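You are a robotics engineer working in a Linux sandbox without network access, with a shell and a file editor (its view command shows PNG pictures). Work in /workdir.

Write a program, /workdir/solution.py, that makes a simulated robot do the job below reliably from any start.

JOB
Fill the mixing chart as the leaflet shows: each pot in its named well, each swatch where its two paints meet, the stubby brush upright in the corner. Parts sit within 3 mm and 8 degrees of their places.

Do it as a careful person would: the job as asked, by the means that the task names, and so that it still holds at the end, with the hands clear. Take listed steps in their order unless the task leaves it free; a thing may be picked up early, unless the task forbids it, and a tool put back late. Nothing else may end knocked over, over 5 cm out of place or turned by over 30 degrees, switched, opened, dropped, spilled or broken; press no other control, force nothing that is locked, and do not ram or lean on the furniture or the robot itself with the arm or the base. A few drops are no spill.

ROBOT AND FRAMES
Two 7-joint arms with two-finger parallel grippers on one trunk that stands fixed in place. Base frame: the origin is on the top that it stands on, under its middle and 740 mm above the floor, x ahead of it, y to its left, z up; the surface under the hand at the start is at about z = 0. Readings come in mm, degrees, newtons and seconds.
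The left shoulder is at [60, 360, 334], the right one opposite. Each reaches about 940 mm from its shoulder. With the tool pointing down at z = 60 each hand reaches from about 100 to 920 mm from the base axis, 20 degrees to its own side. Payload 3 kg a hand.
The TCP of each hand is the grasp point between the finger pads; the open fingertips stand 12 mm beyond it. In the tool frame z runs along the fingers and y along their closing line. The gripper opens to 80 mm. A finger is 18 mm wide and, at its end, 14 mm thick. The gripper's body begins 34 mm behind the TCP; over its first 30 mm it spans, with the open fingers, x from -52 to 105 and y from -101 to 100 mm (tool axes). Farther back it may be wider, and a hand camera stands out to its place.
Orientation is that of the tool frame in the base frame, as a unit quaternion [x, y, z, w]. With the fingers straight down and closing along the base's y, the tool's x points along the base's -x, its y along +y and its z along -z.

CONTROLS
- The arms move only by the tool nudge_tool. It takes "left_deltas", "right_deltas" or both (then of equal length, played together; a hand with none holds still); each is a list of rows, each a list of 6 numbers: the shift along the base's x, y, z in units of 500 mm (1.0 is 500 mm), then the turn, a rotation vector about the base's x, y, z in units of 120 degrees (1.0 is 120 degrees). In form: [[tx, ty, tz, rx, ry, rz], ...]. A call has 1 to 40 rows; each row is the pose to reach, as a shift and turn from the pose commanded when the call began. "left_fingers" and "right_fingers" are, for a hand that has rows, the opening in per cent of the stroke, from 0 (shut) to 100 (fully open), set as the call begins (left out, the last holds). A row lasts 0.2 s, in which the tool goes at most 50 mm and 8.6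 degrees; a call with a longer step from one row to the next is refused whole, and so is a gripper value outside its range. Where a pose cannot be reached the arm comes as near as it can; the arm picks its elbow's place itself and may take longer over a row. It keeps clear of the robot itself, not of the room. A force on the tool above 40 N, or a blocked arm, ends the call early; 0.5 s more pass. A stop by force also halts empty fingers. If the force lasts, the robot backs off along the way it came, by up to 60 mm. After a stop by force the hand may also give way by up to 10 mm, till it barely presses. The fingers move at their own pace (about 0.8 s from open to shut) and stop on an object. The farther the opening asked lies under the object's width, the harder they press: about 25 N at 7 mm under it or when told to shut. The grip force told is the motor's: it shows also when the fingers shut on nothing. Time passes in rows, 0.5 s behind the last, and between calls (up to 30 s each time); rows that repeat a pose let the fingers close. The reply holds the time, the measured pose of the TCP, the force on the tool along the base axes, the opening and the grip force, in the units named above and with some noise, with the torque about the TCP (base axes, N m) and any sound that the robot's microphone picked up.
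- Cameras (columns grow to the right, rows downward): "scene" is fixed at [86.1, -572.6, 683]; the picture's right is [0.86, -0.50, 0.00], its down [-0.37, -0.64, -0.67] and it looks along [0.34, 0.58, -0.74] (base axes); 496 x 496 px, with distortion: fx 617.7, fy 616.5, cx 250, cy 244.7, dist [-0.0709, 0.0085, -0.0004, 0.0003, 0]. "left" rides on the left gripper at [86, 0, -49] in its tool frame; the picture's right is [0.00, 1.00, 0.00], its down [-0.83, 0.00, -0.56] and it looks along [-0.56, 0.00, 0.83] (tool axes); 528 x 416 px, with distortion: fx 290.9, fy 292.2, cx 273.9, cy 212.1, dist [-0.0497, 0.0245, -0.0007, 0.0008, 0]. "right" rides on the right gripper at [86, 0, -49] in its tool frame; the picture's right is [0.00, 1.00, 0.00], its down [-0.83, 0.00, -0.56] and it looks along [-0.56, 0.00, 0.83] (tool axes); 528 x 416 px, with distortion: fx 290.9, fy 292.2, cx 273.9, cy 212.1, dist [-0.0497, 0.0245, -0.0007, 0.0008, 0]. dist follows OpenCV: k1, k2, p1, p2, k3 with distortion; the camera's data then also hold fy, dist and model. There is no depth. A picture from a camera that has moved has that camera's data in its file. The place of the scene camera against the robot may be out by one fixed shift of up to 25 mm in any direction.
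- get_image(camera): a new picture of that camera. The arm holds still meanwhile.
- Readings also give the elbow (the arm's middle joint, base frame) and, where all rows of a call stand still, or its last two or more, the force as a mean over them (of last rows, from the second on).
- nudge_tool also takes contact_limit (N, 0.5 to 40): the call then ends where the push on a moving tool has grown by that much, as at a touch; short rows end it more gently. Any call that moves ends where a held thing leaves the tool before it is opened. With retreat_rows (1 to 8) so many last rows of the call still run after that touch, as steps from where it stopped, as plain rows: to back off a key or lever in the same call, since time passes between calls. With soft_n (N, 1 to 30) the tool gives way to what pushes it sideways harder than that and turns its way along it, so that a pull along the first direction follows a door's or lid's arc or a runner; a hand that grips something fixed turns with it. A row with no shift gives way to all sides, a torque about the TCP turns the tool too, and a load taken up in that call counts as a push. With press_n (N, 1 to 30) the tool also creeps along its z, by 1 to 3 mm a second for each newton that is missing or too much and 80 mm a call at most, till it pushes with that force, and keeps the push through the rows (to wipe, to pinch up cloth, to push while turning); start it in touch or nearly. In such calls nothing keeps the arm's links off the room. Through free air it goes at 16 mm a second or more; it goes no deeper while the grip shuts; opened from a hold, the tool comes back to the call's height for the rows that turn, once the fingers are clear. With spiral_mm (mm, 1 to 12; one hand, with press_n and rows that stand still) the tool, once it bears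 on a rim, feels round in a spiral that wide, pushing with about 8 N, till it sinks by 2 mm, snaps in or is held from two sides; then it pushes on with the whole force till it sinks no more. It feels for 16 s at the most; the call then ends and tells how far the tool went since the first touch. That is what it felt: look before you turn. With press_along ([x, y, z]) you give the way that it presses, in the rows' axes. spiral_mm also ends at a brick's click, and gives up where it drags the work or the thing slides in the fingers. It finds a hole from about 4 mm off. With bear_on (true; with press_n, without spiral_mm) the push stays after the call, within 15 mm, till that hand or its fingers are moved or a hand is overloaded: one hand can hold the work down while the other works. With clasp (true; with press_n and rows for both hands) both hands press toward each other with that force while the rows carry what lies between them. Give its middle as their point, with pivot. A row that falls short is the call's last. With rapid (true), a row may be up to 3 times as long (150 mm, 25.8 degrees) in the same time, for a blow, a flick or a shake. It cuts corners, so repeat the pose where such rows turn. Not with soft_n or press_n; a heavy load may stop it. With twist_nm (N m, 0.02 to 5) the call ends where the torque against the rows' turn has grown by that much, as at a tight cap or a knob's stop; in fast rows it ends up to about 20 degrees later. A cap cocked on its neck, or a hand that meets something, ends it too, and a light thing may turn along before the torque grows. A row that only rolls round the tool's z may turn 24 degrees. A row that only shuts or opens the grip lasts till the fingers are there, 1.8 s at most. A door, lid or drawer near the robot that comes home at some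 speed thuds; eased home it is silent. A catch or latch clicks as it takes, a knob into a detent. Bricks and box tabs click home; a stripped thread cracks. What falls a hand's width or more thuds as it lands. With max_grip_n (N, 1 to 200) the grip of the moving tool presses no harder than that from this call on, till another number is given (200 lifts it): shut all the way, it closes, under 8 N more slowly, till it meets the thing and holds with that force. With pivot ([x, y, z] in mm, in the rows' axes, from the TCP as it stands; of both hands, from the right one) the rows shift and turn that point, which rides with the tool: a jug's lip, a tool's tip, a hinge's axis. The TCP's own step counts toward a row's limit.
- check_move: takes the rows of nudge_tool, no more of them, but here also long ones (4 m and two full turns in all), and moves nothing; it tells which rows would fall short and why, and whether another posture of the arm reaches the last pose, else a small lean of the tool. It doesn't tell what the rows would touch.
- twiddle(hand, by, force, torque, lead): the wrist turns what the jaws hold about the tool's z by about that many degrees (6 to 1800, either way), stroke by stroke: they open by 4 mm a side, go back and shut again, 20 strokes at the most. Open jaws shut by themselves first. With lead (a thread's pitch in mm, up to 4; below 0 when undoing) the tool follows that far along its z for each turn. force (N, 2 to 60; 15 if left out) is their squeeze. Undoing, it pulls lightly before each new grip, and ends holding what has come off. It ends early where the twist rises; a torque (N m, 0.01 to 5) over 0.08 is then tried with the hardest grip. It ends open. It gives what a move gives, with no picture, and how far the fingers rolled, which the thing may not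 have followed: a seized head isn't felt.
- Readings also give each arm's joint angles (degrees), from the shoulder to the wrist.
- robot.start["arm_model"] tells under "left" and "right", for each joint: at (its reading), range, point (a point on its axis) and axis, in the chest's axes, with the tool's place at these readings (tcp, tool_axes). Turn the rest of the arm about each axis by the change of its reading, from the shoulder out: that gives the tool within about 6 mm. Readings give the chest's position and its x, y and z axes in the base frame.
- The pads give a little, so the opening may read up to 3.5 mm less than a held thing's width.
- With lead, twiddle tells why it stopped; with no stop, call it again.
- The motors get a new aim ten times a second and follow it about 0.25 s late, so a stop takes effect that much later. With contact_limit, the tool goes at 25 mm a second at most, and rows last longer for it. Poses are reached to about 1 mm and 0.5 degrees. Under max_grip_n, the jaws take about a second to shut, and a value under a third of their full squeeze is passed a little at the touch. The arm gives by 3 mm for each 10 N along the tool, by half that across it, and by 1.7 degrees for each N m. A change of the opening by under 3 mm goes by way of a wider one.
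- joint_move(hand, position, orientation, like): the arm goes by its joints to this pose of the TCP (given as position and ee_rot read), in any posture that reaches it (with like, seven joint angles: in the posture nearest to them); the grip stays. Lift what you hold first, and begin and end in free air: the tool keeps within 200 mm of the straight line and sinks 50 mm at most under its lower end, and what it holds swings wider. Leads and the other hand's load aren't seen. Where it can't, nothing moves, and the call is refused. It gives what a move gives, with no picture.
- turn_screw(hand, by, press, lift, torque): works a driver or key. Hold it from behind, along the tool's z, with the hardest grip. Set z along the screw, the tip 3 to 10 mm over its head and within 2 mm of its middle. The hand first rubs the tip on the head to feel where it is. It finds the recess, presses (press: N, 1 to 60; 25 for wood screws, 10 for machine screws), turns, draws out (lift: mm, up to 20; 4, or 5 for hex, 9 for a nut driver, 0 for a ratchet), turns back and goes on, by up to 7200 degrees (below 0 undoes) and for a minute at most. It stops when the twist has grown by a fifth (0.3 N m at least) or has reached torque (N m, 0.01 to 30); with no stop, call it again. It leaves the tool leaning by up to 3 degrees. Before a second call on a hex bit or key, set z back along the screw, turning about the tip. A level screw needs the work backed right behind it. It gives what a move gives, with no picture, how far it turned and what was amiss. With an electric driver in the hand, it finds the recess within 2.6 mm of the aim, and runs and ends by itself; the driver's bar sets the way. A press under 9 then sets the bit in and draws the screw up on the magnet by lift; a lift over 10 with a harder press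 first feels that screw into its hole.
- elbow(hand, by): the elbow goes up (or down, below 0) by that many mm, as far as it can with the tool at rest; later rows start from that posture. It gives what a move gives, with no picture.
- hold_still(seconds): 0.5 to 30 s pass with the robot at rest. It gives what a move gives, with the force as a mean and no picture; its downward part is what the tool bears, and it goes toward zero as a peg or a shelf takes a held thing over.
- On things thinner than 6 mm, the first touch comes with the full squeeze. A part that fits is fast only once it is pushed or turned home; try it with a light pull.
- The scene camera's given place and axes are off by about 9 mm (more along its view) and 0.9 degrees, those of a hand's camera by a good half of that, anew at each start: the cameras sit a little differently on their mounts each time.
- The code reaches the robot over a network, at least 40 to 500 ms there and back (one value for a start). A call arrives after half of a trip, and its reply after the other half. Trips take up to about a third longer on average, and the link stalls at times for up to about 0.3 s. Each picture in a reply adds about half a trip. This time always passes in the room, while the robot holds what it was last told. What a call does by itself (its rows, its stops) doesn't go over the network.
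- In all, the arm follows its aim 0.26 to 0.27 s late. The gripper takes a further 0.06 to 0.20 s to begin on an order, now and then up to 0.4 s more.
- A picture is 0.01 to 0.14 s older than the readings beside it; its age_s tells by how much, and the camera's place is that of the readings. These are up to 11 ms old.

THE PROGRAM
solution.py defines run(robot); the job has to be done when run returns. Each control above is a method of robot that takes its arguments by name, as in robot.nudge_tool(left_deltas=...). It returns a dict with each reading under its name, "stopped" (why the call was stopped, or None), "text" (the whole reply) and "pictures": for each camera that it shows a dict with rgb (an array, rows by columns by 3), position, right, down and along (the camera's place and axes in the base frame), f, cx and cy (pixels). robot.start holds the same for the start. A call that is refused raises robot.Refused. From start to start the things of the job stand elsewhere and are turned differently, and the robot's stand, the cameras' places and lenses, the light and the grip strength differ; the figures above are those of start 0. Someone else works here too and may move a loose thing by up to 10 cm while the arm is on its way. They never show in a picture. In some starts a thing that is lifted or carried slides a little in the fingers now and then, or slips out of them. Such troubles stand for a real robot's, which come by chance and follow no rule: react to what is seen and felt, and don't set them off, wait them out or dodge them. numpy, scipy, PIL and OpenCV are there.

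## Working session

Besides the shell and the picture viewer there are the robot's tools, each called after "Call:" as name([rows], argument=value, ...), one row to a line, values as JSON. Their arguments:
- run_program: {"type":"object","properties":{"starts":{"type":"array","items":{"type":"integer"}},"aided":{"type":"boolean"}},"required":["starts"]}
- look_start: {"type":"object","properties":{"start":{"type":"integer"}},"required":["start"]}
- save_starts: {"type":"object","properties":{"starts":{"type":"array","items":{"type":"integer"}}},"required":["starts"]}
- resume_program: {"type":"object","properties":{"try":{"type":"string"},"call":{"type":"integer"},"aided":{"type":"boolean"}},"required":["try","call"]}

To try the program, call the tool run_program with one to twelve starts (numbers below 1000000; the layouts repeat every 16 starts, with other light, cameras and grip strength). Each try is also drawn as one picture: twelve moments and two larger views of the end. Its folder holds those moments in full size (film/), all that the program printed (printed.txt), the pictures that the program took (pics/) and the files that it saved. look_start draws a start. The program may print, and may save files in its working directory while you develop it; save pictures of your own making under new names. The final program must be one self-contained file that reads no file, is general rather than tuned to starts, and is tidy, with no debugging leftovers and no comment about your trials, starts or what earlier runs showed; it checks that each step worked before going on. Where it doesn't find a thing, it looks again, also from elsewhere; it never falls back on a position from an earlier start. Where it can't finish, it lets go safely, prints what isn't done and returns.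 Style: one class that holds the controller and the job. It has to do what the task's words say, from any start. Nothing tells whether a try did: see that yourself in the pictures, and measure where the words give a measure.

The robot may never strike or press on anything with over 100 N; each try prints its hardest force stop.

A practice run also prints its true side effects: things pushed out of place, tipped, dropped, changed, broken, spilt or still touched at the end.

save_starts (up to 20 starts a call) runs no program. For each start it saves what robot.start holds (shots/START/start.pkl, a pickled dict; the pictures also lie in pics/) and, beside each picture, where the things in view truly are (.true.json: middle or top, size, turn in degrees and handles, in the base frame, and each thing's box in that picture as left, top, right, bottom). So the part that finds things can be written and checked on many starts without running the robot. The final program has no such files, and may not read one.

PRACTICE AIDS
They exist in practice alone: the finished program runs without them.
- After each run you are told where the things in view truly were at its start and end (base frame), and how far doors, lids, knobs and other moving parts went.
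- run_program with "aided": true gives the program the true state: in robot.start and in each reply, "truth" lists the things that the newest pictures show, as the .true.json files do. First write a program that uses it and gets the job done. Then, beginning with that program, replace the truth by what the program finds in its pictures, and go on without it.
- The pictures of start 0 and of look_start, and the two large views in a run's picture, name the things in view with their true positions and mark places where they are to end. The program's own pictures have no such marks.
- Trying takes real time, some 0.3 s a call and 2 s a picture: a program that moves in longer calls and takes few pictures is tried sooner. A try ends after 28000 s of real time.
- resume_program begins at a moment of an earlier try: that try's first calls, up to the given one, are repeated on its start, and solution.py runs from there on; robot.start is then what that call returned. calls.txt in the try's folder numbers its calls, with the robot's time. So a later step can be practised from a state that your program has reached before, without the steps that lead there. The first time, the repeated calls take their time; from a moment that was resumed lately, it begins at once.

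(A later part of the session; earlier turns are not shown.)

```bash
cd /workdir && cat src/c_vision.py
```

```text
    # ---- Pictures and edge models ----

    @staticmethod
    def draw_shapes():
        """Edge samples of each shape: point, tangent and the normals of the two faces that meet there."""
        axes = np.eye(3)

        def rectangle(middle, size, gap, face=None):
            rows = []
            for i, side in product((0, 1), (-1, 1)):
                count = round(size[1 - i] / gap)
                for share in (np.arange(count) + 0.5) / count - 0.5:
                    point = middle + axes[i] * side * size[i] / 2 + axes[1 - i] * share * size[1 - i]
                    rows.append((point, axes[1 - i], axes[i] * side, axes[i] * side if face is None else face))
            return rows

        def circle(middle, radius, gap, face=None):
            turns = np.linspace(0, 2 * np.pi, round(2 * np.pi * radius / gap), endpoint=False)
            outs = np.c_[np.cos(turns), np.sin(turns), 0 * turns]
            return [(middle + radius * out, np.cross(UP, out), out, out if face is None else face) for out in outs]

        size = SIZE["swatch"]
        shapes = {"swatch": [], "pot": [], "brush": [], "board": rectangle(0 * UP, BOARD, 12)}
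        for (height, lack), face in zip(RECTANGLES, (-UP, None, UP)):
            shapes["swatch"] += rectangle(UP * (height - size[2] / 2), size - lack, 3.6, face)
        for x, y, z in product((-1, 1), (-1, 1), (-0.3, 0, 0.3, 0.6)):
            shapes["swatch"].append(((size - 0.15) / 2 * (x, y, z), UP, axes[0] * x, axes[1] * y))
        for kind, rings in RINGS.items():
            for height, radius, sharp in rings:
                face = -UP if height < 3 else UP if height > SIZE[kind][2] - 2 else None
                shapes[kind] += circle(UP * (height - SIZE[kind][2] / 2), radius, 3.2, face) * sharp
        for kind, place, _ in PARTS.values():
            middle, hole = np.array([*place, 0.0]), SIZE[kind] + PLAY
            shapes["board"] += circle(middle, hole[0] / 2, 5) if kind in RINGS else rectangle(middle, hole, 6)
        shapes["leaflet"] = rectangle(axes[1] * LEAFLET[1] / 2, LEAFLET, 8)
        for middle, size in PANELS:
            shapes["leaflet"] += rectangle(np.array(middle), size, 8)
        shapes["wall"] = [(axes[0] * x, axes[0], UP, UP) for x in span(400, 10)]
        shapes = {kind: np.array(rows).transpose(1, 0, 2) for kind, rows in shapes.items()}
        shapes["board"][2:] = shapes["leaflet"][2:] = UP
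        shapes["pot"][2:, shapes["pot"][0, :, 2] == shapes["pot"][0, :, 2].max()] = UP
        return shapes

    @staticmethod
    def draw_skins():
        """Surface samples of each part: point, normal and colour."""
        size, skins = SIZE["swatch"], {"swatch": [], "pot": [], "brush": []}
        for x, y in grid((-0.3, 0, 0.3), (-0.25, 0, 0.25)):
            for kind, top, bottom in (("swatch", PAINT, WOOD), ("pot", PAINT, PAINT), ("brush", BRISTLE, PAINT)):
                skins[kind] += [(SIZE[kind] * (x, y, 0.5), UP, top), (SIZE[kind] * (x, y, -0.5), -UP, bottom)]
        for out, share in product(pose(yaw=np.arange(4) * 90)[:, :3, 0], (-0.3, 0, 0.3)):
            for height, colour in ((2.7, WOOD), (10, PAINT), (16, PAINT)):
                point = size * (out / 2 + np.cross(UP, out) * share - UP / 2) + UP * height
                skins["swatch"].append((point, out, colour))
        bands = {"pot": {6: PAINT, 13: PAINT, 21: PAINT, 31: LID},
                 "brush": {8: PAINT, 22: PAINT, 37: PAINT, 54: STEEL, 67: BRISTLE, 74: BRISTLE}}
        for kind, out in product(bands, pose(yaw=np.arange(12) * 30)[:, :3, 0]):
            for height, colour in bands[kind].items():
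                skins[kind].append((SIZE[kind] * (out * 0.48 - UP / 2) + UP * height, out, colour))
        return {kind: np.array(rows).transpose(1, 0, 2) for kind, rows in skins.items()}

    def outline(self, kind, frames, eye):
        """For a stack of frames: the shape's edge points, their tangents, and which of them face the eye."""
        points, tangents, one, other = self.shapes[kind]
        eyes = apply(inv(frames), [eye])
        sight = unit(eyes - points)
        facing = np.maximum((sight * one).sum(-1), (sight * other).sum(-1)) > 0.1
        points, tangents = (np.broadcast_to(a, sight.shape) for a in (points, tangents))
        if kind in RINGS:
            heights, sides = grid(np.arange(2, SIZE[kind][2], 3.2), (-1, 1)).T
            radii, away = np.interp(heights, *np.transpose(RINGS[kind])[:2]), norm(eyes[..., :2], axis=-1)
            turns = np.arctan2(eyes[..., 1], eyes[..., 0]) + sides * np.arccos(np.minimum(radii / away, 1))
            limb = np.stack([radii * np.cos(turns), radii * np.sin(turns),
                             0 * turns + heights - SIZE[kind][2] / 2], -1)
            points, tangents = np.hstack([points, limb]), np.hstack([tangents, 0 * limb + UP])
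            facing = np.hstack([facing, away > radii + 0.2 * abs(eyes[..., 2])])
        return apply(frames, points), tangents @ frames[:, :3, :3].transpose(0, 2, 1), facing

    def develop(self, hand, picture):
        """A picture as a view: undistorted, in linear light, with the camera's frame and the fingers before it."""
        lens = np.array([[picture["f"], 0, picture["cx"] - 0.5], [0, picture["fy"], picture["cy"] - 0.5], [0, 0, 1]])
        light = (picture["rgb"].astype(np.float32) / 255) ** 2.2
        maps = cv2.initUndistortRectifyMap(lens, np.array(picture["dist"]), None, lens, light.shape[1::-1], cv2.CV_32F)
        light = cv2.GaussianBlur(cv2.remap(light, *maps, cv2.INTER_CUBIC, borderMode=cv2.BORDER_REPLICATE), (0, 0), 0.6)
        mount = pose(picture["position"])
        mount[:3, :3] = Rotation.from_matrix(np.c_[picture["right"], picture["down"], picture["along"]]).as_matrix()
        tool, width = self.tool(hand), self.state[hand + "_width"]
        fingers = [solid(tool @ pose((0, side * (width / 2 + out), z)), size) for side in (-1, 1)
                   for out, z, size in ((7, 1, (20, 15, 24)), (16, -22, (24, 26, 26)))]
        return Record(hand=hand, light=np.maximum(light, 0), lens=lens, mount=mount, frame=mount @ self.fix[hand],
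                      fingers=fingers, dark=0.05 * float(np.median(light)), fields={})

    @staticmethod
    def project(view, points):
        rays = (points - view.frame[:3, 3]) @ view.frame[:3, :3] @ view.lens.T
        return rays[..., :2] / np.maximum(rays[..., 2:], 1.0)

    @staticmethod
    def sample(image, pixels):
        pixels = pixels.astype(np.float32)
        return cv2.remap(image, pixels[..., 0], pixels[..., 1], cv2.INTER_LINEAR)

    def visible(self, view, points, solids):
        """Which points lie within the picture with none of the solids or fingers in the line of sight."""
        flat, bodies, eye = points.reshape(-1, 3), [*solids, *view.fingers], view.frame[:3, 3]
        frames, halves = np.array([body.frame for body in bodies]), np.array([body.half for body in bodies])
        eyes = ((eye - frames[:, None, :3, 3]) @ frames[:, :3, :3])[:, 0]

        def hidden(targets, which, slack):
            rays = frames[which, :3, :3].transpose(0, 2, 1) @ (targets - eye).T + 1e-9
            middle, half = -eyes[which, :, None] / rays, (halves[which, :, None] + slack) / abs(rays)
            enter, leave = (middle - half).max(1), (middle + half).min(1)
            return (enter < leave) & (enter < 0.998) & (leave > 0)

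        centre = flat.mean(0, keepdims=True)
        near = hidden(centre, slice(None), norm(flat - centre, axis=1).max() + 1)[:, 0]
        (u, v), (height, width) = self.project(view, flat).T, view.light.shape[:2]
        shown = (u > 5) & (u < width - 6) & (v > 5) & (v < height - 6) & ~hidden(flat, near, 0).any(0)
        return shown.reshape(points.shape[:-1])

    def trace(self, view, kind, frames, solids):
        """The shape's edges in the picture: points, pixels, normals there, and which of them can be seen."""
        points, tangents, facing = self.outline(kind, frames, view.frame[:3, 3])
        pixels = self.project(view, points)
        normals = unit((self.project(view, points + 0.1 * tangents) - pixels) @ [[0, 1], [-1, 0]])
        return points, pixels, normals, facing & self.visible(view, points, solids)

    @staticmethod
    def edge_field(view, scale):
        """Edge directions as vectors of double angle: 1 long on a clear edge, fading over about scale pixels."""
        if scale not in view.fields:
            image = cv2.GaussianBlur(np.log(view.light + view.dark), (0, 0), 0.3 * scale)
            down, right = np.array(np.gradient(image, axis=(0, 1))) * np.sqrt(scale)
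            thin = cv2.Canny((1000 * right).astype(np.int16), (1000 * down).astype(np.int16), 35, 50, L2gradient=True)
            field = np.dstack([(right ** 2 - down ** 2).sum(-1), 2 * (right * down).sum(-1)])
            field *= (thin > 0)[..., None] / (norm(field, axis=-1, keepdims=True) + 0.08 ** 2)
            field = cv2.GaussianBlur(field.astype(np.float32), (0, 0), scale) * (2.8 * scale)
            view.fields[scale] = field / np.maximum(norm(field, axis=-1, keepdims=True), 1)
        return view.fields[scale]

    def support(self, kind, frames, views, solids, shifts=np.zeros((1, 3)), grain=1.0):
        """How well the views bear out each frame at each shift (0 to 1), and how many edge samples each one shows."""
        total, count = np.zeros((len(frames), len(shifts))), np.zeros((len(frames), 1))
        middle = frames[:, :3, 3].mean(0)
        for view, first in product(views, range(0, len(frames), BATCH)):
            _, pixels, normals, shown = self.trace(view, kind, frames[first:first + BATCH], solids)
            offsets = (self.project(view, middle + shifts) - self.project(view, middle)).astype(np.float32)
            scale = grain * view.lens[0, 0] / norm(middle - view.frame[:3, 3])
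            field = self.edge_field(view, max(1, round(2 * scale) / 2))
            doubled = np.stack([normals[..., 0] ** 2 - normals[..., 1] ** 2, 2 * normals.prod(-1)], -1)
            for i in np.flatnonzero(shown.any(1)):
                u, v = pixels[i, shown[i]].T.astype(np.float32)
                found = cv2.remap(field, offsets[:, :1] + u, offsets[:, 1:] + v, cv2.INTER_LINEAR)
                total[first + i] += found.reshape(len(shifts), -1) @ doubled[i, shown[i]].ravel().astype(np.float32)
            count[first:first + BATCH, 0] += shown.sum(1)
        return total / (count + 5), count

    def search(self, kind, frames, views, solids, shifts, grain=1.0):
        """The best supported of all the frames at all the shifts, and its support."""
        scores, _ = self.support(kind, frames, views, solids, shifts, grain)
        i, j = np.unravel_index(scores.argmax(), scores.shape)
        return pose(shifts[j]) @ frames[i], scores[i, j]

    def match_edges(self, view, kind, frame, solids, reach):
        """Per edge sample: its point, pixels of offset per mm it moves, the offset to the edge seen, and a weight."""
        points, pixels, normals, shown = (a[0] for a in self.trace(view, kind, frame[None], solids))
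        if not shown.any():
            return np.zeros((0, 3)), np.zeros((0, 3)), np.zeros(0), np.zeros(0)
        points, pixels, normals = points[shown], pixels[shown], normals[shown]
        reach = max(1.5, round(reach * view.lens[0, 0] / norm(frame[:3, 3] - view.frame[:3, 3])))
        steps = span(reach + 1, 0.5)
        light = self.sample(view.light, pixels[:, None] + steps[:, None] * normals[:, None])
        slope = norm((light[:, 2:] - light[:, :-2]) / (light.mean(1, keepdims=True) + view.dark), axis=-1)
        before, here, after = slope[:, :-2], slope[:, 1:-1], slope[:, 2:]
        peaks = (here >= before) & (here > after)
        merit = peaks * here / (here + 0.3) * np.exp(-(steps[2:-2] / reach) ** 2)
        offsets = steps[2:-2] + 0.25 * (before - after) / np.minimum(before - 2 * here + after, -1e-9)
        best = np.arange(len(points)), merit.argmax(1)
        rates = np.c_[normals, -(normals * pixels).sum(1)] @ view.lens @ view.frame[:3, :3].T
        rates /= ((points - view.frame[:3, 3]) @ view.frame[:3, 2])[:, None]
        return points, rates, (peaks * offsets)[best], (peaks * here ** 2 / (here ** 2 + 0.1 ** 2))[best]

    @staticmethod
    def lever(points, rates, origin):
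        """Pixels of offset for each part of a step about the origin."""
        return np.c_[rates, np.radians(np.cross(points - origin, rates))]

    @staticmethod
    def solve(rates, offsets, weights, prior, drift, width):
        """A robust least-squares step, drawn back by the prior toward where the fit began."""
        step = np.zeros(len(prior))
        for _ in range(4):
            weighted = rates.T * weights / (1 + ((offsets - rates @ step) / width) ** 2)
            step = np.linalg.solve(weighted @ rates + prior, weighted @ offsets - prior @ drift)
        return step

    def fit(self, kind, start, views, solids, spread=(9, 9, 0.01, 0.01, 0.01, 20), axes=np.eye(3)):
        """Fits a shape to the edges seen; spread says how free it is along and about the axes."""
        turn = np.kron(np.eye(2), axes)
        prior, frame = turn @ np.diag(np.power(spread, -2.0)) @ turn.T, start
        for reach in (3, 2, 1.5, 1, 0.7, 0.7) if views else ():
            matches = [self.match_edges(view, kind, frame, solids, reach) for view in views]
            points, rates, offsets, weights = (np.concatenate(a) for a in zip(*matches))
            rates = self.lever(points, rates, frame[:3, 3])
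            frame = moved(frame, self.solve(rates, offsets, weights, prior, between(start, frame), 0.7 * reach))
        return frame, self.support(kind, frame[None], views, solids)[0].item()

    def refine(self, kind, start, views, solids):
        """Fits a part; unless it lies flat on the table, its height and lean may change if that fits much better."""
        kept = free = self.fit(kind, start, views, solids)
        if 0.2 < kept[1] < 0.7 and (self.lowest(kind, start) > 5 or 0.01 < abs(start[2, 2]) < 0.9999):
            for _ in range(2):
                free = self.fit(kind, free[0], views, solids, (9, 9, 4, 10, 10, 20))
        floor = BOARD[2] - DEPTH if self.over_board(start[:3, 3]) else 0
        return free if free[1] > kept[1] + 0.08 and self.lowest(kind, free[0]) > floor - 2 else kept

    def spot_board(self, view, near, reach, turn, solids=(), spread=(30, 30, 20, 2, 2, 10), least=0.5):
        """The board's frame as one view shows it, sought around a guess and at the heights allowed, or None."""
        frames, gap, fits = near @ pose(yaw=span(turn, 2)), min(4, reach / 8), []
        shifts = grid(span(reach, gap), span(reach, gap), 0)
        starts = [self.search("board", raised(frames, height), [view], solids, shifts, 0.75 * gap)[0]
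                  for height in span(spread[2] // 5 * 5, 5)]
        for frame in (*starts, near):
            for _ in range(3):
                frame, support = self.fit("board", frame, [view], solids, spread)
            fits.append((support, frame))
        support, frame = max(fits, key=lambda entry: entry[0])
        return frame if support > least else None

    def calibrate(self, views, reach):
        """Finds the board and the error of each camera's mount from views of the board; tells whether they agree."""
        corners = grid((-1, 1), (-1, 1), 0) * BOARD / 3
        sightings = [(view, self.spot_board(view, self.board, reach, 2)) for view in views]
        eyes = [(view, apply(inv(view.frame) @ seen, corners)) for view, seen in sightings if seen is not None]

        def unpack(x):
            fixes = {hand: moved(pose(), step) for hand, step in zip(HANDS, x[4:].reshape(2, 6))}
            return self.board @ pose(x[:3], x[3]), fixes

        def gaps(board, fixes):
            return [apply(view.mount @ fixes[view.hand], seen) - apply(board, corners) for view, seen in eyes]

        def misfit(x):
            return np.r_[np.ravel(gaps(*unpack(x))), x * np.r_[0, 0, 10, 0, np.tile(np.repeat([0.02, 0.2], 3), 2)]]

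        self.board, self.fix = unpack(least_squares(misfit, np.zeros(16), loss="soft_l1", f_scale=0.3).x)
        self.correct(views)
        agreeing = [view.hand for (view, _), gap in zip(eyes, gaps(self.board, self.fix)) if abs(gap).max() < 1.5]
        return min(map(agreeing.count, HANDS)) >= 3

    def correct(self, views):
        for view in views:
            view.frame = view.mount @ self.fix[view.hand]
```

```bash
cd /workdir && cat src/d_world.py
```

```text
    # ---- What stands where ----

    def fixtures(self):
        """The room and the robot's own stand, with the leaflet and the board once they are found."""
        solids = [block((-2000, -2000, -100), (2000, 2000, 0)),
                  block((self.walls[0], -2000, 0), (3000, 2000, 2000), pad=self.margin),
                  block((-2000, self.walls[1], 0), (2000, 3000, 2000), pad=self.margin + 5),
                  block((-50, -50, 0), (50, 50, 90), radius=50, pad=4),
                  block((-100, -28, 85), (74, 28, 132), pad=4),
                  solid(pose((-55, 0, 475), pitch=-9), (36, 36, 720), radius=18, pad=10)]
        for y in (model["point"][0][1] for model in self.models.values()):
            solids += [block((-94, y - 96, 0), (134, y + 96, 28), radius=72, pad=2),
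                       block((-80, y - 72, 0), (130, y + 72, 140), radius=70, pad=2),
                       block((-5, y - 65, 140), (125, y + 65, 400), radius=65, pad=2)]
        if self.leaflet is not None:
            solids.append(solid(self.leaflet @ pose((0, LEAFLET[1] / 2, -75)), (*LEAFLET, 150), pad=self.margin - 4))
        else:
            solids.append(block((400, -2000, 0), (3000, 2000, 285)))
        if self.board is not None:
            solids.append(solid(raised(self.board, -BOARD[2] / 2), BOARD + (5, 5, 0)))
        return solids

    def solids(self, but=None):
        """The fixtures and all known parts except one."""
        return self.fixtures() + [self.body_of(name, frame) for name, frame in self.frames.items() if name != but]

    @staticmethod
    def body_of(name, frame):
        kind = PARTS[name][0]
        return solid(frame, SIZE[kind], SIZE[kind][0] / 2 * (kind in RINGS), pad=1.5)

    def slot(self, name, yaws=0):
        """The frame of a part that sits in its place."""
        kind, place, _ = PARTS[name]
        return self.board @ pose((*place, SIZE[kind][2] / 2 - DEPTH), yaws)

    def seated(self, name):
        if name not in self.frames:
            return False
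        local, limit = inv(self.slot(name)) @ self.frames[name], np.cos(np.radians(5))
        square = PARTS[name][0] in RINGS or abs(local[0, 0]) > limit
        return norm(local[:3, 3]) < 2.5 and local[2, 2] > limit and square

    def vacant(self, name):
        """Whether no other part lies in or across a part's place."""
        others = [self.body_of(other, frame) for other, frame in self.frames.items() if other != name]
        return self.distance(apply(self.slot(name), self.skins[PARTS[name][0]][0] * 0.9), others).min() > 0

    @staticmethod
    def lowest(kind, frames):
        """The height of a part's lowest point."""
        upward = abs(frames[..., 2, :3])
        if kind in RINGS:
            upward = upward * (0, 0, 1) + norm(upward[..., :2], axis=-1, keepdims=True) * (1, 0, 0)
        return frames[..., 2, 3] - upward @ SIZE[kind] / 2

    def settled(self, kind, frame):
        """The frame in which a part comes to rest on the table from there."""
        up = np.eye(3)[abs(frame[2, :3]).argmax()] if kind == "swatch" or abs(frame[2, 2]) > 0.7 else (1, 1, 0)
        turn = Rotation.align_vectors([UP], [frame[:3, :3] @ (frame[2, :3] * up)])[0].as_rotvec(degrees=True)
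        frame = moved(frame, np.r_[0, 0, 0, turn])
        return raised(frame, -self.lowest(kind, frame))

    def over_board(self, points, border=0.0):
        return (abs(apply(inv(self.board), np.atleast_2d(points))[:, :2]) < BOARD[:2] / 2 + border).all(1)

    def move_board(self, seen):
        """Takes the board to be where it was seen, together with all that lies on it."""
        board = pose((*seen[:2, 3], BOARD[2]), bearing(seen[:3, 0]))
        for name, frame in self.frames.items():
            if self.over_board(frame[:3, 3]):
                self.frames[name] = board @ inv(self.board) @ frame
        self.board = board

    def table_points(self, gap):
        points = grid(np.arange(30, self.walls[0] - 10, gap), np.arange(self.walls[1] - 20, -700, -gap), 0)
        return points[points[:, 1] > self.table_edge]

    def tiles(self, near, reach):
        """Points around which a part may lie, on the table and on the board, the nearest first."""
        points = self.table_points(36)
        points = np.vstack([points[~self.over_board(points, -15)], points[self.over_board(points, 15)] + UP * BOARD[2]])
        distances = norm((points - near)[:, :2], axis=1)
        return points[np.argsort(distances)[:np.count_nonzero(distances < reach)]]

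    def colour_costs(self, kind, frames, views, solids):
        """How ill each name's colours suit each frame, whatever the shade and the sheen; 0 is a perfect match."""
        names = [name for name in PARTS if PARTS[name][0] == kind]
        points, normals, colours = self.skins[kind]
        colours = np.where(np.isnan(colours), np.array([PARTS[name][2] for name in names])[:, None], colours)
        shade, sheen = grid(span(2.5, 0.5), (0, 0.04, 0.1, 0.2, 0.35)).T
        total, count = np.zeros((len(names), len(frames))), np.full(len(frames), 1e-6)
        for view in views:
            table = self.table_points(25)
            table = table[self.visible(view, table + UP, solids)]
            table = table[np.argsort(norm(table - frames[0, :3, 3], axis=1))[:80]]
            if len(table) < 10:
                continue
            grey = np.median(self.sample(view.light, self.project(view, table[None]))[0], 0)
            for i, frame in enumerate(frames):
                spots, outs = apply(frame, points), normals @ frame[:3, :3].T
                facing = (unit(view.frame[:3, 3] - spots) * outs).sum(1)
                use = (facing > 0.3) & self.visible(view, spots, solids)
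                if use.any():
                    seen = self.sample(view.light, self.project(view, spots[None, use]))[0] / grey
                    level = np.maximum(outs[use, 2:], 0)
                    gain = (0.4 + 0.6 * level) * np.exp(shade * (0.4 - 0.25 * level))
                    expected = colours[:, use, None] * gain[..., None] + sheen[:, None]
                    misfit = (np.log((expected + 0.1) / (seen[:, None] + 0.1)) ** 2).sum(-1) / 0.15 ** 2
                    total[:, i] += np.log1p((misfit + 0.5 * shade ** 2 + 3 * sheen).min(-1)) @ facing[use]
                    count[i] += facing[use].sum()
        return dict(zip(names, (total + 9e-6) / count))

    def rests(self, kind, tumbled):
        """Stacks of ways a part can lie on the plane z = 0, flat or at any lean, as far as its outline tells."""
        if tumbled:
            step, rolls = {"swatch": (15, np.arange(0, 90, 15)), "pot": (15, 0), "brush": (7.5, 0)}[kind]
            stacks = [pose((0, 0, 0), *grid(np.arange(0, 360, step), np.arange(0, 91, step), rolls).T)]
        else:
            stacks = [pose(yaw=np.arange(0, 180, 10) if kind == "swatch" else [0]),
                      pose(yaw=np.arange(0, 180, 6 if kind == "brush" else 12), pitch=90)]
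        return [pose(np.outer(-self.lowest(kind, frames), UP)) @ frames for frames in stacks]

    def identify(self, kind, frame, views, solids):
        """Fits a part near a frame, tells by its colours which way up it is, and rates how sure the find is."""
        frame, _ = self.refine(kind, frame, views, solids)
        frames = frame @ pose(roll=np.arange(0, 360, 180 if kind in RINGS else 90))
        frames[:, 2, 3] += self.lowest(kind, frame) - self.lowest(kind, frames)
        costs = self.colour_costs(kind, frames, views, solids)
        least = np.min(list(costs.values()), 0)
        best = np.argmin(least + 0.25 * (frames[:, 2, 2] < 0.9))
        frame, support = self.refine(kind, frames[best], views, solids)
        return [Record(name=name, frame=frame, merit=support - 0.15 * cost[best] - 0.05 * (frame[2, 2] < 0.9))
                for name, cost in costs.items() if cost[best] < min(least[best] + 0.6, 3.2)]

    def views_of(self, point, views, solids, count):
        probes = point + grid((-12, 12), (-12, 12), 0)
        shown = [self.visible(view, probes, solids).mean() for view in views]
        order = np.argsort([norm(view.frame[:3, 3] - point) * (2 - share) for view, share in zip(views, shown)])
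        return [views[i] for i in order if shown[i] > 0][:count]

    def clutter(self, tile, views):
        """How much outline that is neither known nor a straight line the views show around a point of the table."""
        solids = [solid(body.frame, 2 * body.half + 6) for body in self.solids()]
        probes, amounts = tile + grid(span(30, 2), span(30, 2), 15), []
        for view in self.views_of(tile + UP * 20, views, self.fixtures(), 2):
            field = self.sample(self.edge_field(view, 1), self.project(view, probes[None]))[0]
            field *= self.visible(view, probes, solids)[:, None]
            amounts.append(norm(field, axis=1).mean() - norm(field.mean(0)))
        return max(amounts, default=0)

    def has_room(self, kind, frame):
        return self.distance(apply(frame, self.skins[kind][0] * 0.5) + 5 * UP, self.solids()).min() > 0

    def scan(self, views, tiles, least, tumbled=False):
        """Looks for the parts that are not known within the tiles, and takes finds of at least that merit."""
        finds, gap = [], 4 if tumbled else 3

        def accept(bar):
            for find in sorted(finds, key=lambda entry: -entry.merit):
                if find.merit > bar and find.name not in self.frames and self.has_room(PARTS[find.name][0], find.frame):
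                    self.frames[find.name] = find.frame
                    self.lost.pop(find.name, None)

        for tile in tiles:
            wanted = sorted({PARTS[name][0] for name in PARTS if name not in self.frames})
            if not wanted or self.clutter(tile, views) < 0.04:
                continue
            solids = self.solids()
            seen = self.views_of(tile + UP * 20, views, solids, 3)
            heights = 0 if tile[2] == 0 else (12, 6, 0, -4, -DEPTH) if tumbled else (0, -DEPTH)
            shifts = grid(span(21, gap), span(21, gap), heights)
            for kind, frames in ((kind, frames) for kind in wanted for frames in self.rests(kind, tumbled)):
                frame, support = self.search(kind, pose(tile) @ frames, seen[:2 + tumbled], solids, shifts, 0.57 * gap)
                if support > 0.3 and self.has_room(kind, frame):
                    finds += self.identify(kind, frame, seen, solids)
            accept(0.45)
        accept(least)

    def lose(self, name):
        self.lost[name] = self.frames.pop(name)[:3, 3]

    def track(self, name, views, least):
        """Fits a part anew; it counts as lost if it isn't about where it was, or has left its place on the chart."""
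        kind, old, solids, seated = PARTS[name][0], self.frames[name], self.solids(name), self.seated(name)
        turns = span(16, 4) if kind == "swatch" or old[2, 2] < 0.9 else [0]
        frames = pose(old[:3, 3], turns) @ pose(-old[:3, 3]) @ old
        frame = old if seated else self.search(kind, frames, views, solids, grid(span(6, 1), span(6, 1), 0))[0]
        self.frames[name], support = self.refine(kind, frame, views, solids)
        if support < least or (seated and not self.seated(name)):
            self.lose(name)
        elif seated:
            self.frames[name] = old

    def review(self, views, needed=(), least=0.45):
        """Checks the needed parts, and all loose ones that the views show well."""
        for name, frame in list(self.frames.items()):
            near = [view for view in views if norm(view.frame[:3, 3] - frame[:3, 3]) < 300]
            if name in needed:
                self.track(name, views, least)
            elif not self.seated(name):
                if self.support(PARTS[name][0], frame[None], near, self.solids(name))[1] > 50:
                    self.track(name, near, 0.25)

    def sort_names(self, views):
        """Deals out the names of the known parts anew where their colours, taken together, clearly ask for it."""
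        table = np.full((len(self.frames), len(PARTS)), 99.0)
        for row, (name, frame) in zip(table, self.frames.items()):
            solids = self.solids(name)
            seen = self.views_of(frame[:3, 3] + UP * 20, views, solids, 3)
            for other, cost in self.colour_costs(PARTS[name][0], frame[None], seen, solids).items():
                row[list(PARTS).index(other)] = cost.item() - 0.5 * (other == name)
        self.frames = dict(zip((list(PARTS)[i] for i in linear_sum_assignment(table)[1]), self.frames.values()))

    @staticmethod
    def distance(points, solids):
        """From each point to the nearest of the solids, less its pad."""
        nearest = np.full(points.shape[:-1], np.inf)
        for body in solids:
            local = abs((points - body.frame[:3, 3]) @ body.frame[:3, :3]) - body.half
            x, y, z = local[..., 0] + body.radius, local[..., 1] + body.radius, local[..., 2]
            flat = np.hypot(np.maximum(x, 0), np.maximum(y, 0)) + np.minimum(np.maximum(x, y), 0) - body.radius
            gap = np.hypot(np.maximum(flat, 0), np.maximum(z, 0)) + np.minimum(np.maximum(flat, z), 0)
            nearest = np.minimum(nearest, gap - body.pad)
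        return nearest

    def spot_leaflet(self, views):
        """The leaflet's frame, sought behind the board, or None."""
        u, v, yaw = grid(span(168, 12), np.arange(120, 300, 9), span(12, 4)).T
        frames = raised(self.board, LEDGE - BOARD[2]) @ pose(np.c_[u, v, 0 * u], yaw, 0, 90 - LEAN)
        frame, _ = self.search("leaflet", frames, views, [], np.zeros((1, 3)), grain=7)
        frames = pose(frame[:3, 3], span(3, 1)) @ pose(-frame[:3, 3]) @ frame
        frame, _ = self.search("leaflet", frames, views, [], grid(span(14, 2), span(14, 2), 0), grain=3)
        frame, support = self.fit("leaflet", frame, views, [], (9, 9, 1, 1, 1, 3))
        return frame if support > 0.45 else None

    def spot_line(self, views, frames):
        """The first of the frames at which a long straight edge runs along the table, or None."""
        solids = self.fixtures()[3:]
        support = self.support("wall", frames, views, solids, grain=3)[0][:, 0]
        found = np.flatnonzero(support > max(0.2, 0.6 * support.max()))
        return frames[found[0], :3, 3] if len(found) else None
```

```bash
cd /workdir && cat src/e_motion.py
```

```text
    # ---- Arms ----

    def call(self, control, **arguments):
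        """Runs one control, keeps its readings and tells why it was stopped, if it was."""
        self.state.update(getattr(self.robot, control)(**arguments))
        if self.load:
            name, width = self.load.name, self.load.width
            self.frames[name] = self.tool(self.active) @ self.load.grip
            if self.state[self.active + "_width"] < 12:
                self.load, self.aim = None, self.tool(self.active)
                self.lose(name)
                self.set_fingers(width)
                raise RuntimeError(f"the {name} slipped out of the fingers")
        return self.state["stopped"]

    def tool(self, hand):
        frame = pose(self.state[hand + "_position"])
        frame[:3, :3] = Rotation.from_quat(self.state[hand + "_ee_rot"]).as_matrix()
        return frame

    def joints(self, hand):
        return np.array(self.state[hand + "_joint angles"], float)

    def forward(self, hand, joints):
        """For rows of joint angles: the tool's frames, and each joint's axis and a point on it."""
        model, axes, pivots = self.models[hand], [], []
        frames = pose(np.tile(self.state["chest position"], (len(joints), 1)))
        for axis, point, angle in zip(unit(model["axis"]), model["point"], np.radians(joints - model["at"]).T):
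            axes.append(frames[:, :3, :3] @ axis)
            pivots.append(frames[:, :3, :3] @ point + frames[:, :3, 3])
            cross, angle = np.cross(np.eye(3), axis), angle[:, None, None]
            frames[:, :3, :3] = frames[:, :3, :3] @ (np.eye(3) + np.sin(angle) * cross
                                                     + (1 - np.cos(angle)) * (cross @ cross))
            frames[:, :3, 3] = pivots[-1] - frames[:, :3, :3] @ point
        tool = pose(model["tcp"])
        tool[:3, :3] = Rotation.from_matrix(model["tool_axes"].T).as_matrix()
        return frames @ tool, np.stack(axes, 1), np.stack(pivots, 1)

    def inverse(self, hand, goals, seeds, rounds=30):
        """Joint angles that reach the goals, close to the seeds and off the limits, and which goals they do reach."""
        low, high = self.models[hand]["range"].T
        joints, scale = seeds.copy(), np.repeat([1 / 300, np.pi / 180], 3)
        for left in range(rounds, -1, -1):
            frames, axes, pivots = self.forward(hand, joints)
            errors = between(frames, goals) * scale
            if not left:
                return joints, norm(errors, axis=1) < 0.005
            rates = np.dstack([np.cross(axes, frames[:, None, :3, 3] - pivots) / 300, axes])
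            ease = 0.15 * (seeds - joints) * [0, 0, 1, 0, 0.5, 0, 0]
            ease = np.radians(ease + 0.5 * (np.clip(joints, low + 20, high - 20) - joints)) * (left > 6)
            errors -= (ease[:, None] @ rates)[:, 0]
            spread = rates.transpose(0, 2, 1) @ rates + 1e-3 * np.eye(6)
            step = np.degrees((rates @ np.linalg.solve(spread, errors[..., None]))[..., 0] + ease)
            joints = np.clip(joints + step / np.maximum(1, abs(step).max(1, keepdims=True) / 25), low + 4, high - 4)

    def seeds(self, hand, goals, swing=0):
        """Elbow-up postures that face the goals, with the elbow swung aside and the hand turned their way."""
        model, joints = self.models[hand], np.tile([0.0, 0, swing, 0, 0, 60, -45], (len(goals), 1))
        wrists = goals[:, :3, 3] - 207 * goals[:, :3, 2] - model["point"][0]
        joints[:, 0] = bearing(wrists.T) * np.sign(model["axis"][0, 2]) - swing
        joints[:, 1], joints[:, 3] = 10, 130
        frames, axes, _ = self.forward(hand, joints)
        twist = np.degrees(np.arctan2((np.cross(frames[:, :3, 1], goals[:, :3, 1]) * axes[:, 6]).sum(1),
                                      (frames[:, :3, 1] * goals[:, :3, 1]).sum(1)))
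        joints[:, 6] += twist
        return joints

    def arm_spheres(self, hand, joints):
        """Middles and radii of balls that enclose the arm between shoulder and hand."""
        _, axes, pivots = self.forward(hand, joints)
        shoulder, upper, elbow, wrist = (pivots[:, i] for i in (1, 2, 3, 4))
        forearm = axes[:, 4] * np.sign(((elbow - wrist) * axes[:, 4]).sum(1, keepdims=True))
        balls = [(0.4 * shoulder + 0.6 * upper, 65), (0.1 * shoulder + 0.9 * upper, 70), (pivots[:, 6], 52)]
        balls += [(wrist + forearm * length, 62) for length in (0, 80, 160, 240, 320)]
        for side in (-1, 1):
            balls += [(elbow + side * 50 * axes[:, 3], 65), (wrist + side * 70 * axes[:, 5], 55),
                      (wrist + side * 65 * axes[:, 5] + 90 * forearm, 45)]
        return np.stack([middle for middle, _ in balls], 1), np.array([radius for _, radius in balls])

    def hand_spheres(self, width, load=None):
        """Middles, in the tool's frame, and radii of balls on the hand, its camera and wherever its load may hang."""
        groups = [(grid((-7, 7), (-1, 1), z) * (1, width / 2 + out, 1), 2)
                  for z, out in ((10, 2), (10, 12), (-6, 2), (-6, 12.5), (-18, 19), (-28, 24))]
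        groups += [(grid(span(18, 12), span(96, 16), -39), 5), (grid(0, span(78, 26), (-62, -98, -132)), 25),
                   (grid((-47, -33), span(11, 11), span(18, 9) - 66), 5), (grid((40, 65), 0, -92), 12),
                   (grid(95, 0, -70), 23), (grid(0, 0, (-150, -195)), 46)]
        if load:
            kind = PARTS[load.name][0]
            hull = self.shapes[kind][0][::3]
            hull = apply(load.grip, hull - np.sign(hull) * 1.5)
            groups += [(hull + UP * sag, 0.5) for sag in ((0,) if load.sure else (0, 18))]
        return np.vstack([points for points, _ in groups]), np.concatenate([[r] * len(p) for p, r in groups])

    def other_arm(self, hand):
        """The other arm as solids, where it stands or, if it is out, where it will be parked."""
        other, = set(HANDS) - {hand}
        joints = self.home(other)[1] if other == self.active else self.joints(other)
        middles, radii = self.arm_spheres(other, joints[None])
        wrist = solid(self.forward(other, joints[None])[0][0] @ pose((30, 0, -90)), (170, 205, 205), pad=10)
        return [wrist] + [solid(pose(p), [2 * r] * 3, r, pad=5) for p, r in zip(middles[0], radii)]

    def hand_room(self, frames, spheres, solids):
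        return (self.distance(apply(frames, spheres[0]), solids) - spheres[1]).min(-1)

    def arm_room(self, hand, joints):
        """The arm's distance from the room and the other arm, or the hand's from the zones around the arms' feet."""
        middles, radii = self.arm_spheres(hand, joints)
        zones = [solid(pose(model["point"][0] * (1, 1, 0)), (2 * radius, 2 * radius, 2 * top), radius)
                 for side, model in self.models.items() for radius, top in ((109, 147), (100, 400 * (side != hand)))]
        guards = np.array([(0, -80, -60), (0, 0, -60), (0, 80, -60), (86, 0, -49)]), np.array([50, 50, 50, 3])
        return np.minimum((self.distance(middles, self.fixtures() + self.other_arm(hand)) - radii).min(-1),
                          self.hand_room(self.forward(hand, joints)[0], guards, zones))

    def postures(self, hand, goals, spheres, solids, lift=0.0):
        """For each goal of the tool: a cost (inf if it can't be had) and the joint angles lift above it."""
        costs, postures = np.full(len(goals), np.inf), np.zeros((len(goals), 7))
        low, high = self.models[hand]["range"].T
        solids = solids + self.other_arm(hand)
        room = np.min([self.hand_room(raised(goals, h), spheres, solids) for h in {0, lift / 2, lift}], 0)
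        for swing in (0, -45, 45):
            todo = np.flatnonzero((room > 0) & (costs > 40))
            if len(todo):
                lower, good = self.inverse(hand, goals[todo], self.seeds(hand, goals[todo], swing))
                upper, also = self.inverse(hand, raised(goals[todo], lift), lower, 6 if lift else 0)
                gap = np.minimum(self.arm_room(hand, lower), self.arm_room(hand, upper))
                strain = np.maximum(16 - np.minimum(lower - low, high - lower), 0).sum(1)
                cost = 3 * strain + np.maximum(20 - gap, 0) + 0.1 * abs(lower[:, 1:6] - (0, 0, 120, 0, 60)).sum(1)
                for where in (frame for side, frame in self.shunned if side == hand):
                    apart = norm(between(raised(goals[todo], lift), where).reshape(-1, 2, 3), axis=-1)
                    cost += (apart[:, 0] < 30) * (30 + 200 * (apart[:, 1] < 14))
                better = good & also & (gap > 0) & (cost < costs[todo])
                costs[todo[better]], postures[todo[better]] = cost[better], upper[better]
        return costs, postures

    def home(self, hand):
        """Where an arm waits, high over its own side: the tool's frame and the joint angles."""
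        goal = pose([(340, 370 * HANDS[hand], 470)]) @ DOWN
        return goal[0], self.inverse(hand, goal, self.seeds(hand, goal))[0][0]

    def route(self, hand, goal, joints, barred):
        """Postures that lead to the goal by moves straight in the joints: low, direct, clear and not barred."""
        start, here = self.joints(hand), self.tool(hand)
        spheres = self.hand_spheres(self.state[hand + "_width"], self.load)
        solids = self.solids(self.load and self.load.name) + self.other_arm(hand)

        def room(path):
            return np.minimum(self.hand_room(self.forward(hand, path)[0], spheres, solids), self.arm_room(hand, path))

        def clear(i, j):
            shares = np.linspace(0, 1, int(abs(nodes[j] - nodes[i]).max() / 1.5) + 3)[:, None]
            path = nodes[i] + shares * (nodes[j] - nodes[i])
            gaps, out = room(path), np.minimum(abs(path - start).max(1), abs(path - joints).max(1))
            return (gaps > np.minimum(least + 0.5 * out, 10)).all()

        nodes, least = np.array([start, joints]), min(room(np.array([start, joints])).min(), 0) - 1
        if not barred and clear(0, 1):
            return nodes[1:]
        shares, lifts, outs = grid((0, 0.5, 1), (0, 45, 120, 260), (0, 1)).T
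        vias = np.array([moved(here, share * between(here, goal)) for share in shares])
        vias[:, :3, 3] += np.outer(lifts, UP) + np.outer(outs, (1, 1, 0)) * 0.4 * ((340, 0, 0) - vias[:, :3, 3])
        vias, good = self.inverse(hand, vias, start + shares[:, None] * (joints - start))
        vias = np.vstack([vias[good], self.home(hand)[1]])
        nodes = np.vstack([nodes, vias[room(vias) > 10]])
        heights = self.forward(hand, nodes)[0][:, 2, 3]
        lengths = norm((nodes[:, None] - nodes) * (1, 1, 1, 1, 0.6, 0.6, 0.3), axis=-1) + 10
        lengths += 0.1 * np.maximum(heights[:, None], heights)
        for one, other in barred:
            lengths[np.ix_(abs(nodes - one).max(1) < 18, abs(nodes - other).max(1) < 18)] = 0
        checked = set()
        while True:
            before, chain = dijkstra(lengths, indices=0, return_predecessors=True)[1], [1]
            if before[1] < 0:
                raise RuntimeError("no clear way for the arm")
            while chain[0]:
                chain.insert(0, before[chain[0]])
            for pair in zip(chain, chain[1:]):
                if pair not in checked and not clear(*pair):
                    lengths[pair] = 0
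                    break
                checked.add(pair)
            else:
                return nodes[chain[1:]]

    def note_aim(self, goal, stopped):
        """Keeps track of the pose last commanded, from which the next rows count: the joints stick a little."""
        miss = between(goal, self.tool(self.active))
        gains = np.where(abs(miss) > 1.8, 1, 0.25)
        gains[2] = 1 if stopped else gains[2]
        self.aim = moved(goal, miss * gains)

    def swing(self, hand, goal, like):
        """One move straight in the joints."""
        stopped = self.call("joint_move", hand=hand, position=goal[:3, 3].tolist(), like=like.tolist(),
                            orientation=Rotation.from_matrix(goal[:3, :3]).as_quat().tolist())
        self.note_aim(goal, stopped)
        if stopped:
            raise RuntimeError(f"the {hand} arm was stopped on its way")

    def follow(self, hand, goal, joints):
        """Goes to the goal by a clear route, and by another one where the robot refuses a leg."""
        barred = []
        for _ in range(4):
            try:
                for target in self.route(hand, goal, joints, barred):
                    start = self.joints(hand)
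                    for like in np.linspace(start, target, int(abs(target - start)[:6].max() / 55) + 2)[1:]:
                        self.swing(hand, goal if (like == joints).all() else self.forward(hand, like[None])[0][0], like)
                return
            except self.robot.Refused:
                barred.append((self.joints(hand), target))
        raise RuntimeError(f"the {hand} arm refuses the way")

    def travel(self, hand, goal, joints):
        """Takes the arm through free air to the goal, which is shunned if that fails; the other arm parks first."""
        if self.active not in (None, hand):
            self.park(self.active)
        self.active, load = hand, self.load
        try:
            self.follow(hand, goal, joints)
        except RuntimeError:
            if self.load is load:
                self.shunned.append((hand, goal))
            raise

    def park(self, hand):
        self.travel(hand, *self.home(hand))
        self.active = None

    def nudge(self, rows, **options):
        return self.call("nudge_tool", **{self.active + "_deltas": np.asarray(rows, float).tolist()}, **options)

    def slide(self, goal, pace=25.0, **limits):
        """A short straight move of the tool, by pace mm a row; tells why it was stopped, if it was."""
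        step = between(self.aim, goal)
        count = min(int(max(norm(step[:3]) / pace, norm(step[3:]) / 6)) + 1, 40)
        stopped = self.nudge(np.outer(np.arange(1, count + 1) / count, step / np.repeat([500, 120], 3)), **limits)
        self.note_aim(goal, stopped)
        return stopped

    def set_fingers(self, width):
        self.nudge(np.zeros((3, 6)), **{self.active + "_fingers": min(100.0, 100 * width / STROKE)})

    def look(self):
        self.call("hold_still", seconds=0.5)
        return self.develop(self.active, self.robot.get_image(camera=self.active)["pictures"][self.active])

    def look_at(self, point, distance, yaw=0.0, slant=0.0, hand=None):
        """A list with one view of the point from about that far, slanting toward the bearing yaw, or an empty one."""
        hand = hand or ("left" if point[1] > 150 else "right")
        turns, slants, extras = grid(span(90, 30), span(30, 15), (0, 70, 140)).T
        cameras = pose(point, yaw + turns, -(slant + slants)) @ pose((0, 0, 0), 90, 0, 180)
        goals = cameras @ pose(np.outer(-distance - extras, UP)) @ inv(self.camera)
        order = np.argsort(abs(turns) / 30 + abs(slants) / 12 + extras / 50)
        for batch in np.split(order, [1, 12]):
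            costs, postures = self.postures(hand, goals[batch], self.hand_spheres(STROKE + 30), self.solids())
            for i in np.flatnonzero(costs < 70)[:2]:
                try:
                    self.travel(hand, goals[batch[i]], postures[i])
                except RuntimeError:
                    continue
                if self.state[hand + "_width"] < STROKE - 5:
                    self.set_fingers(STROKE)
                return [self.look()]
        return []
```

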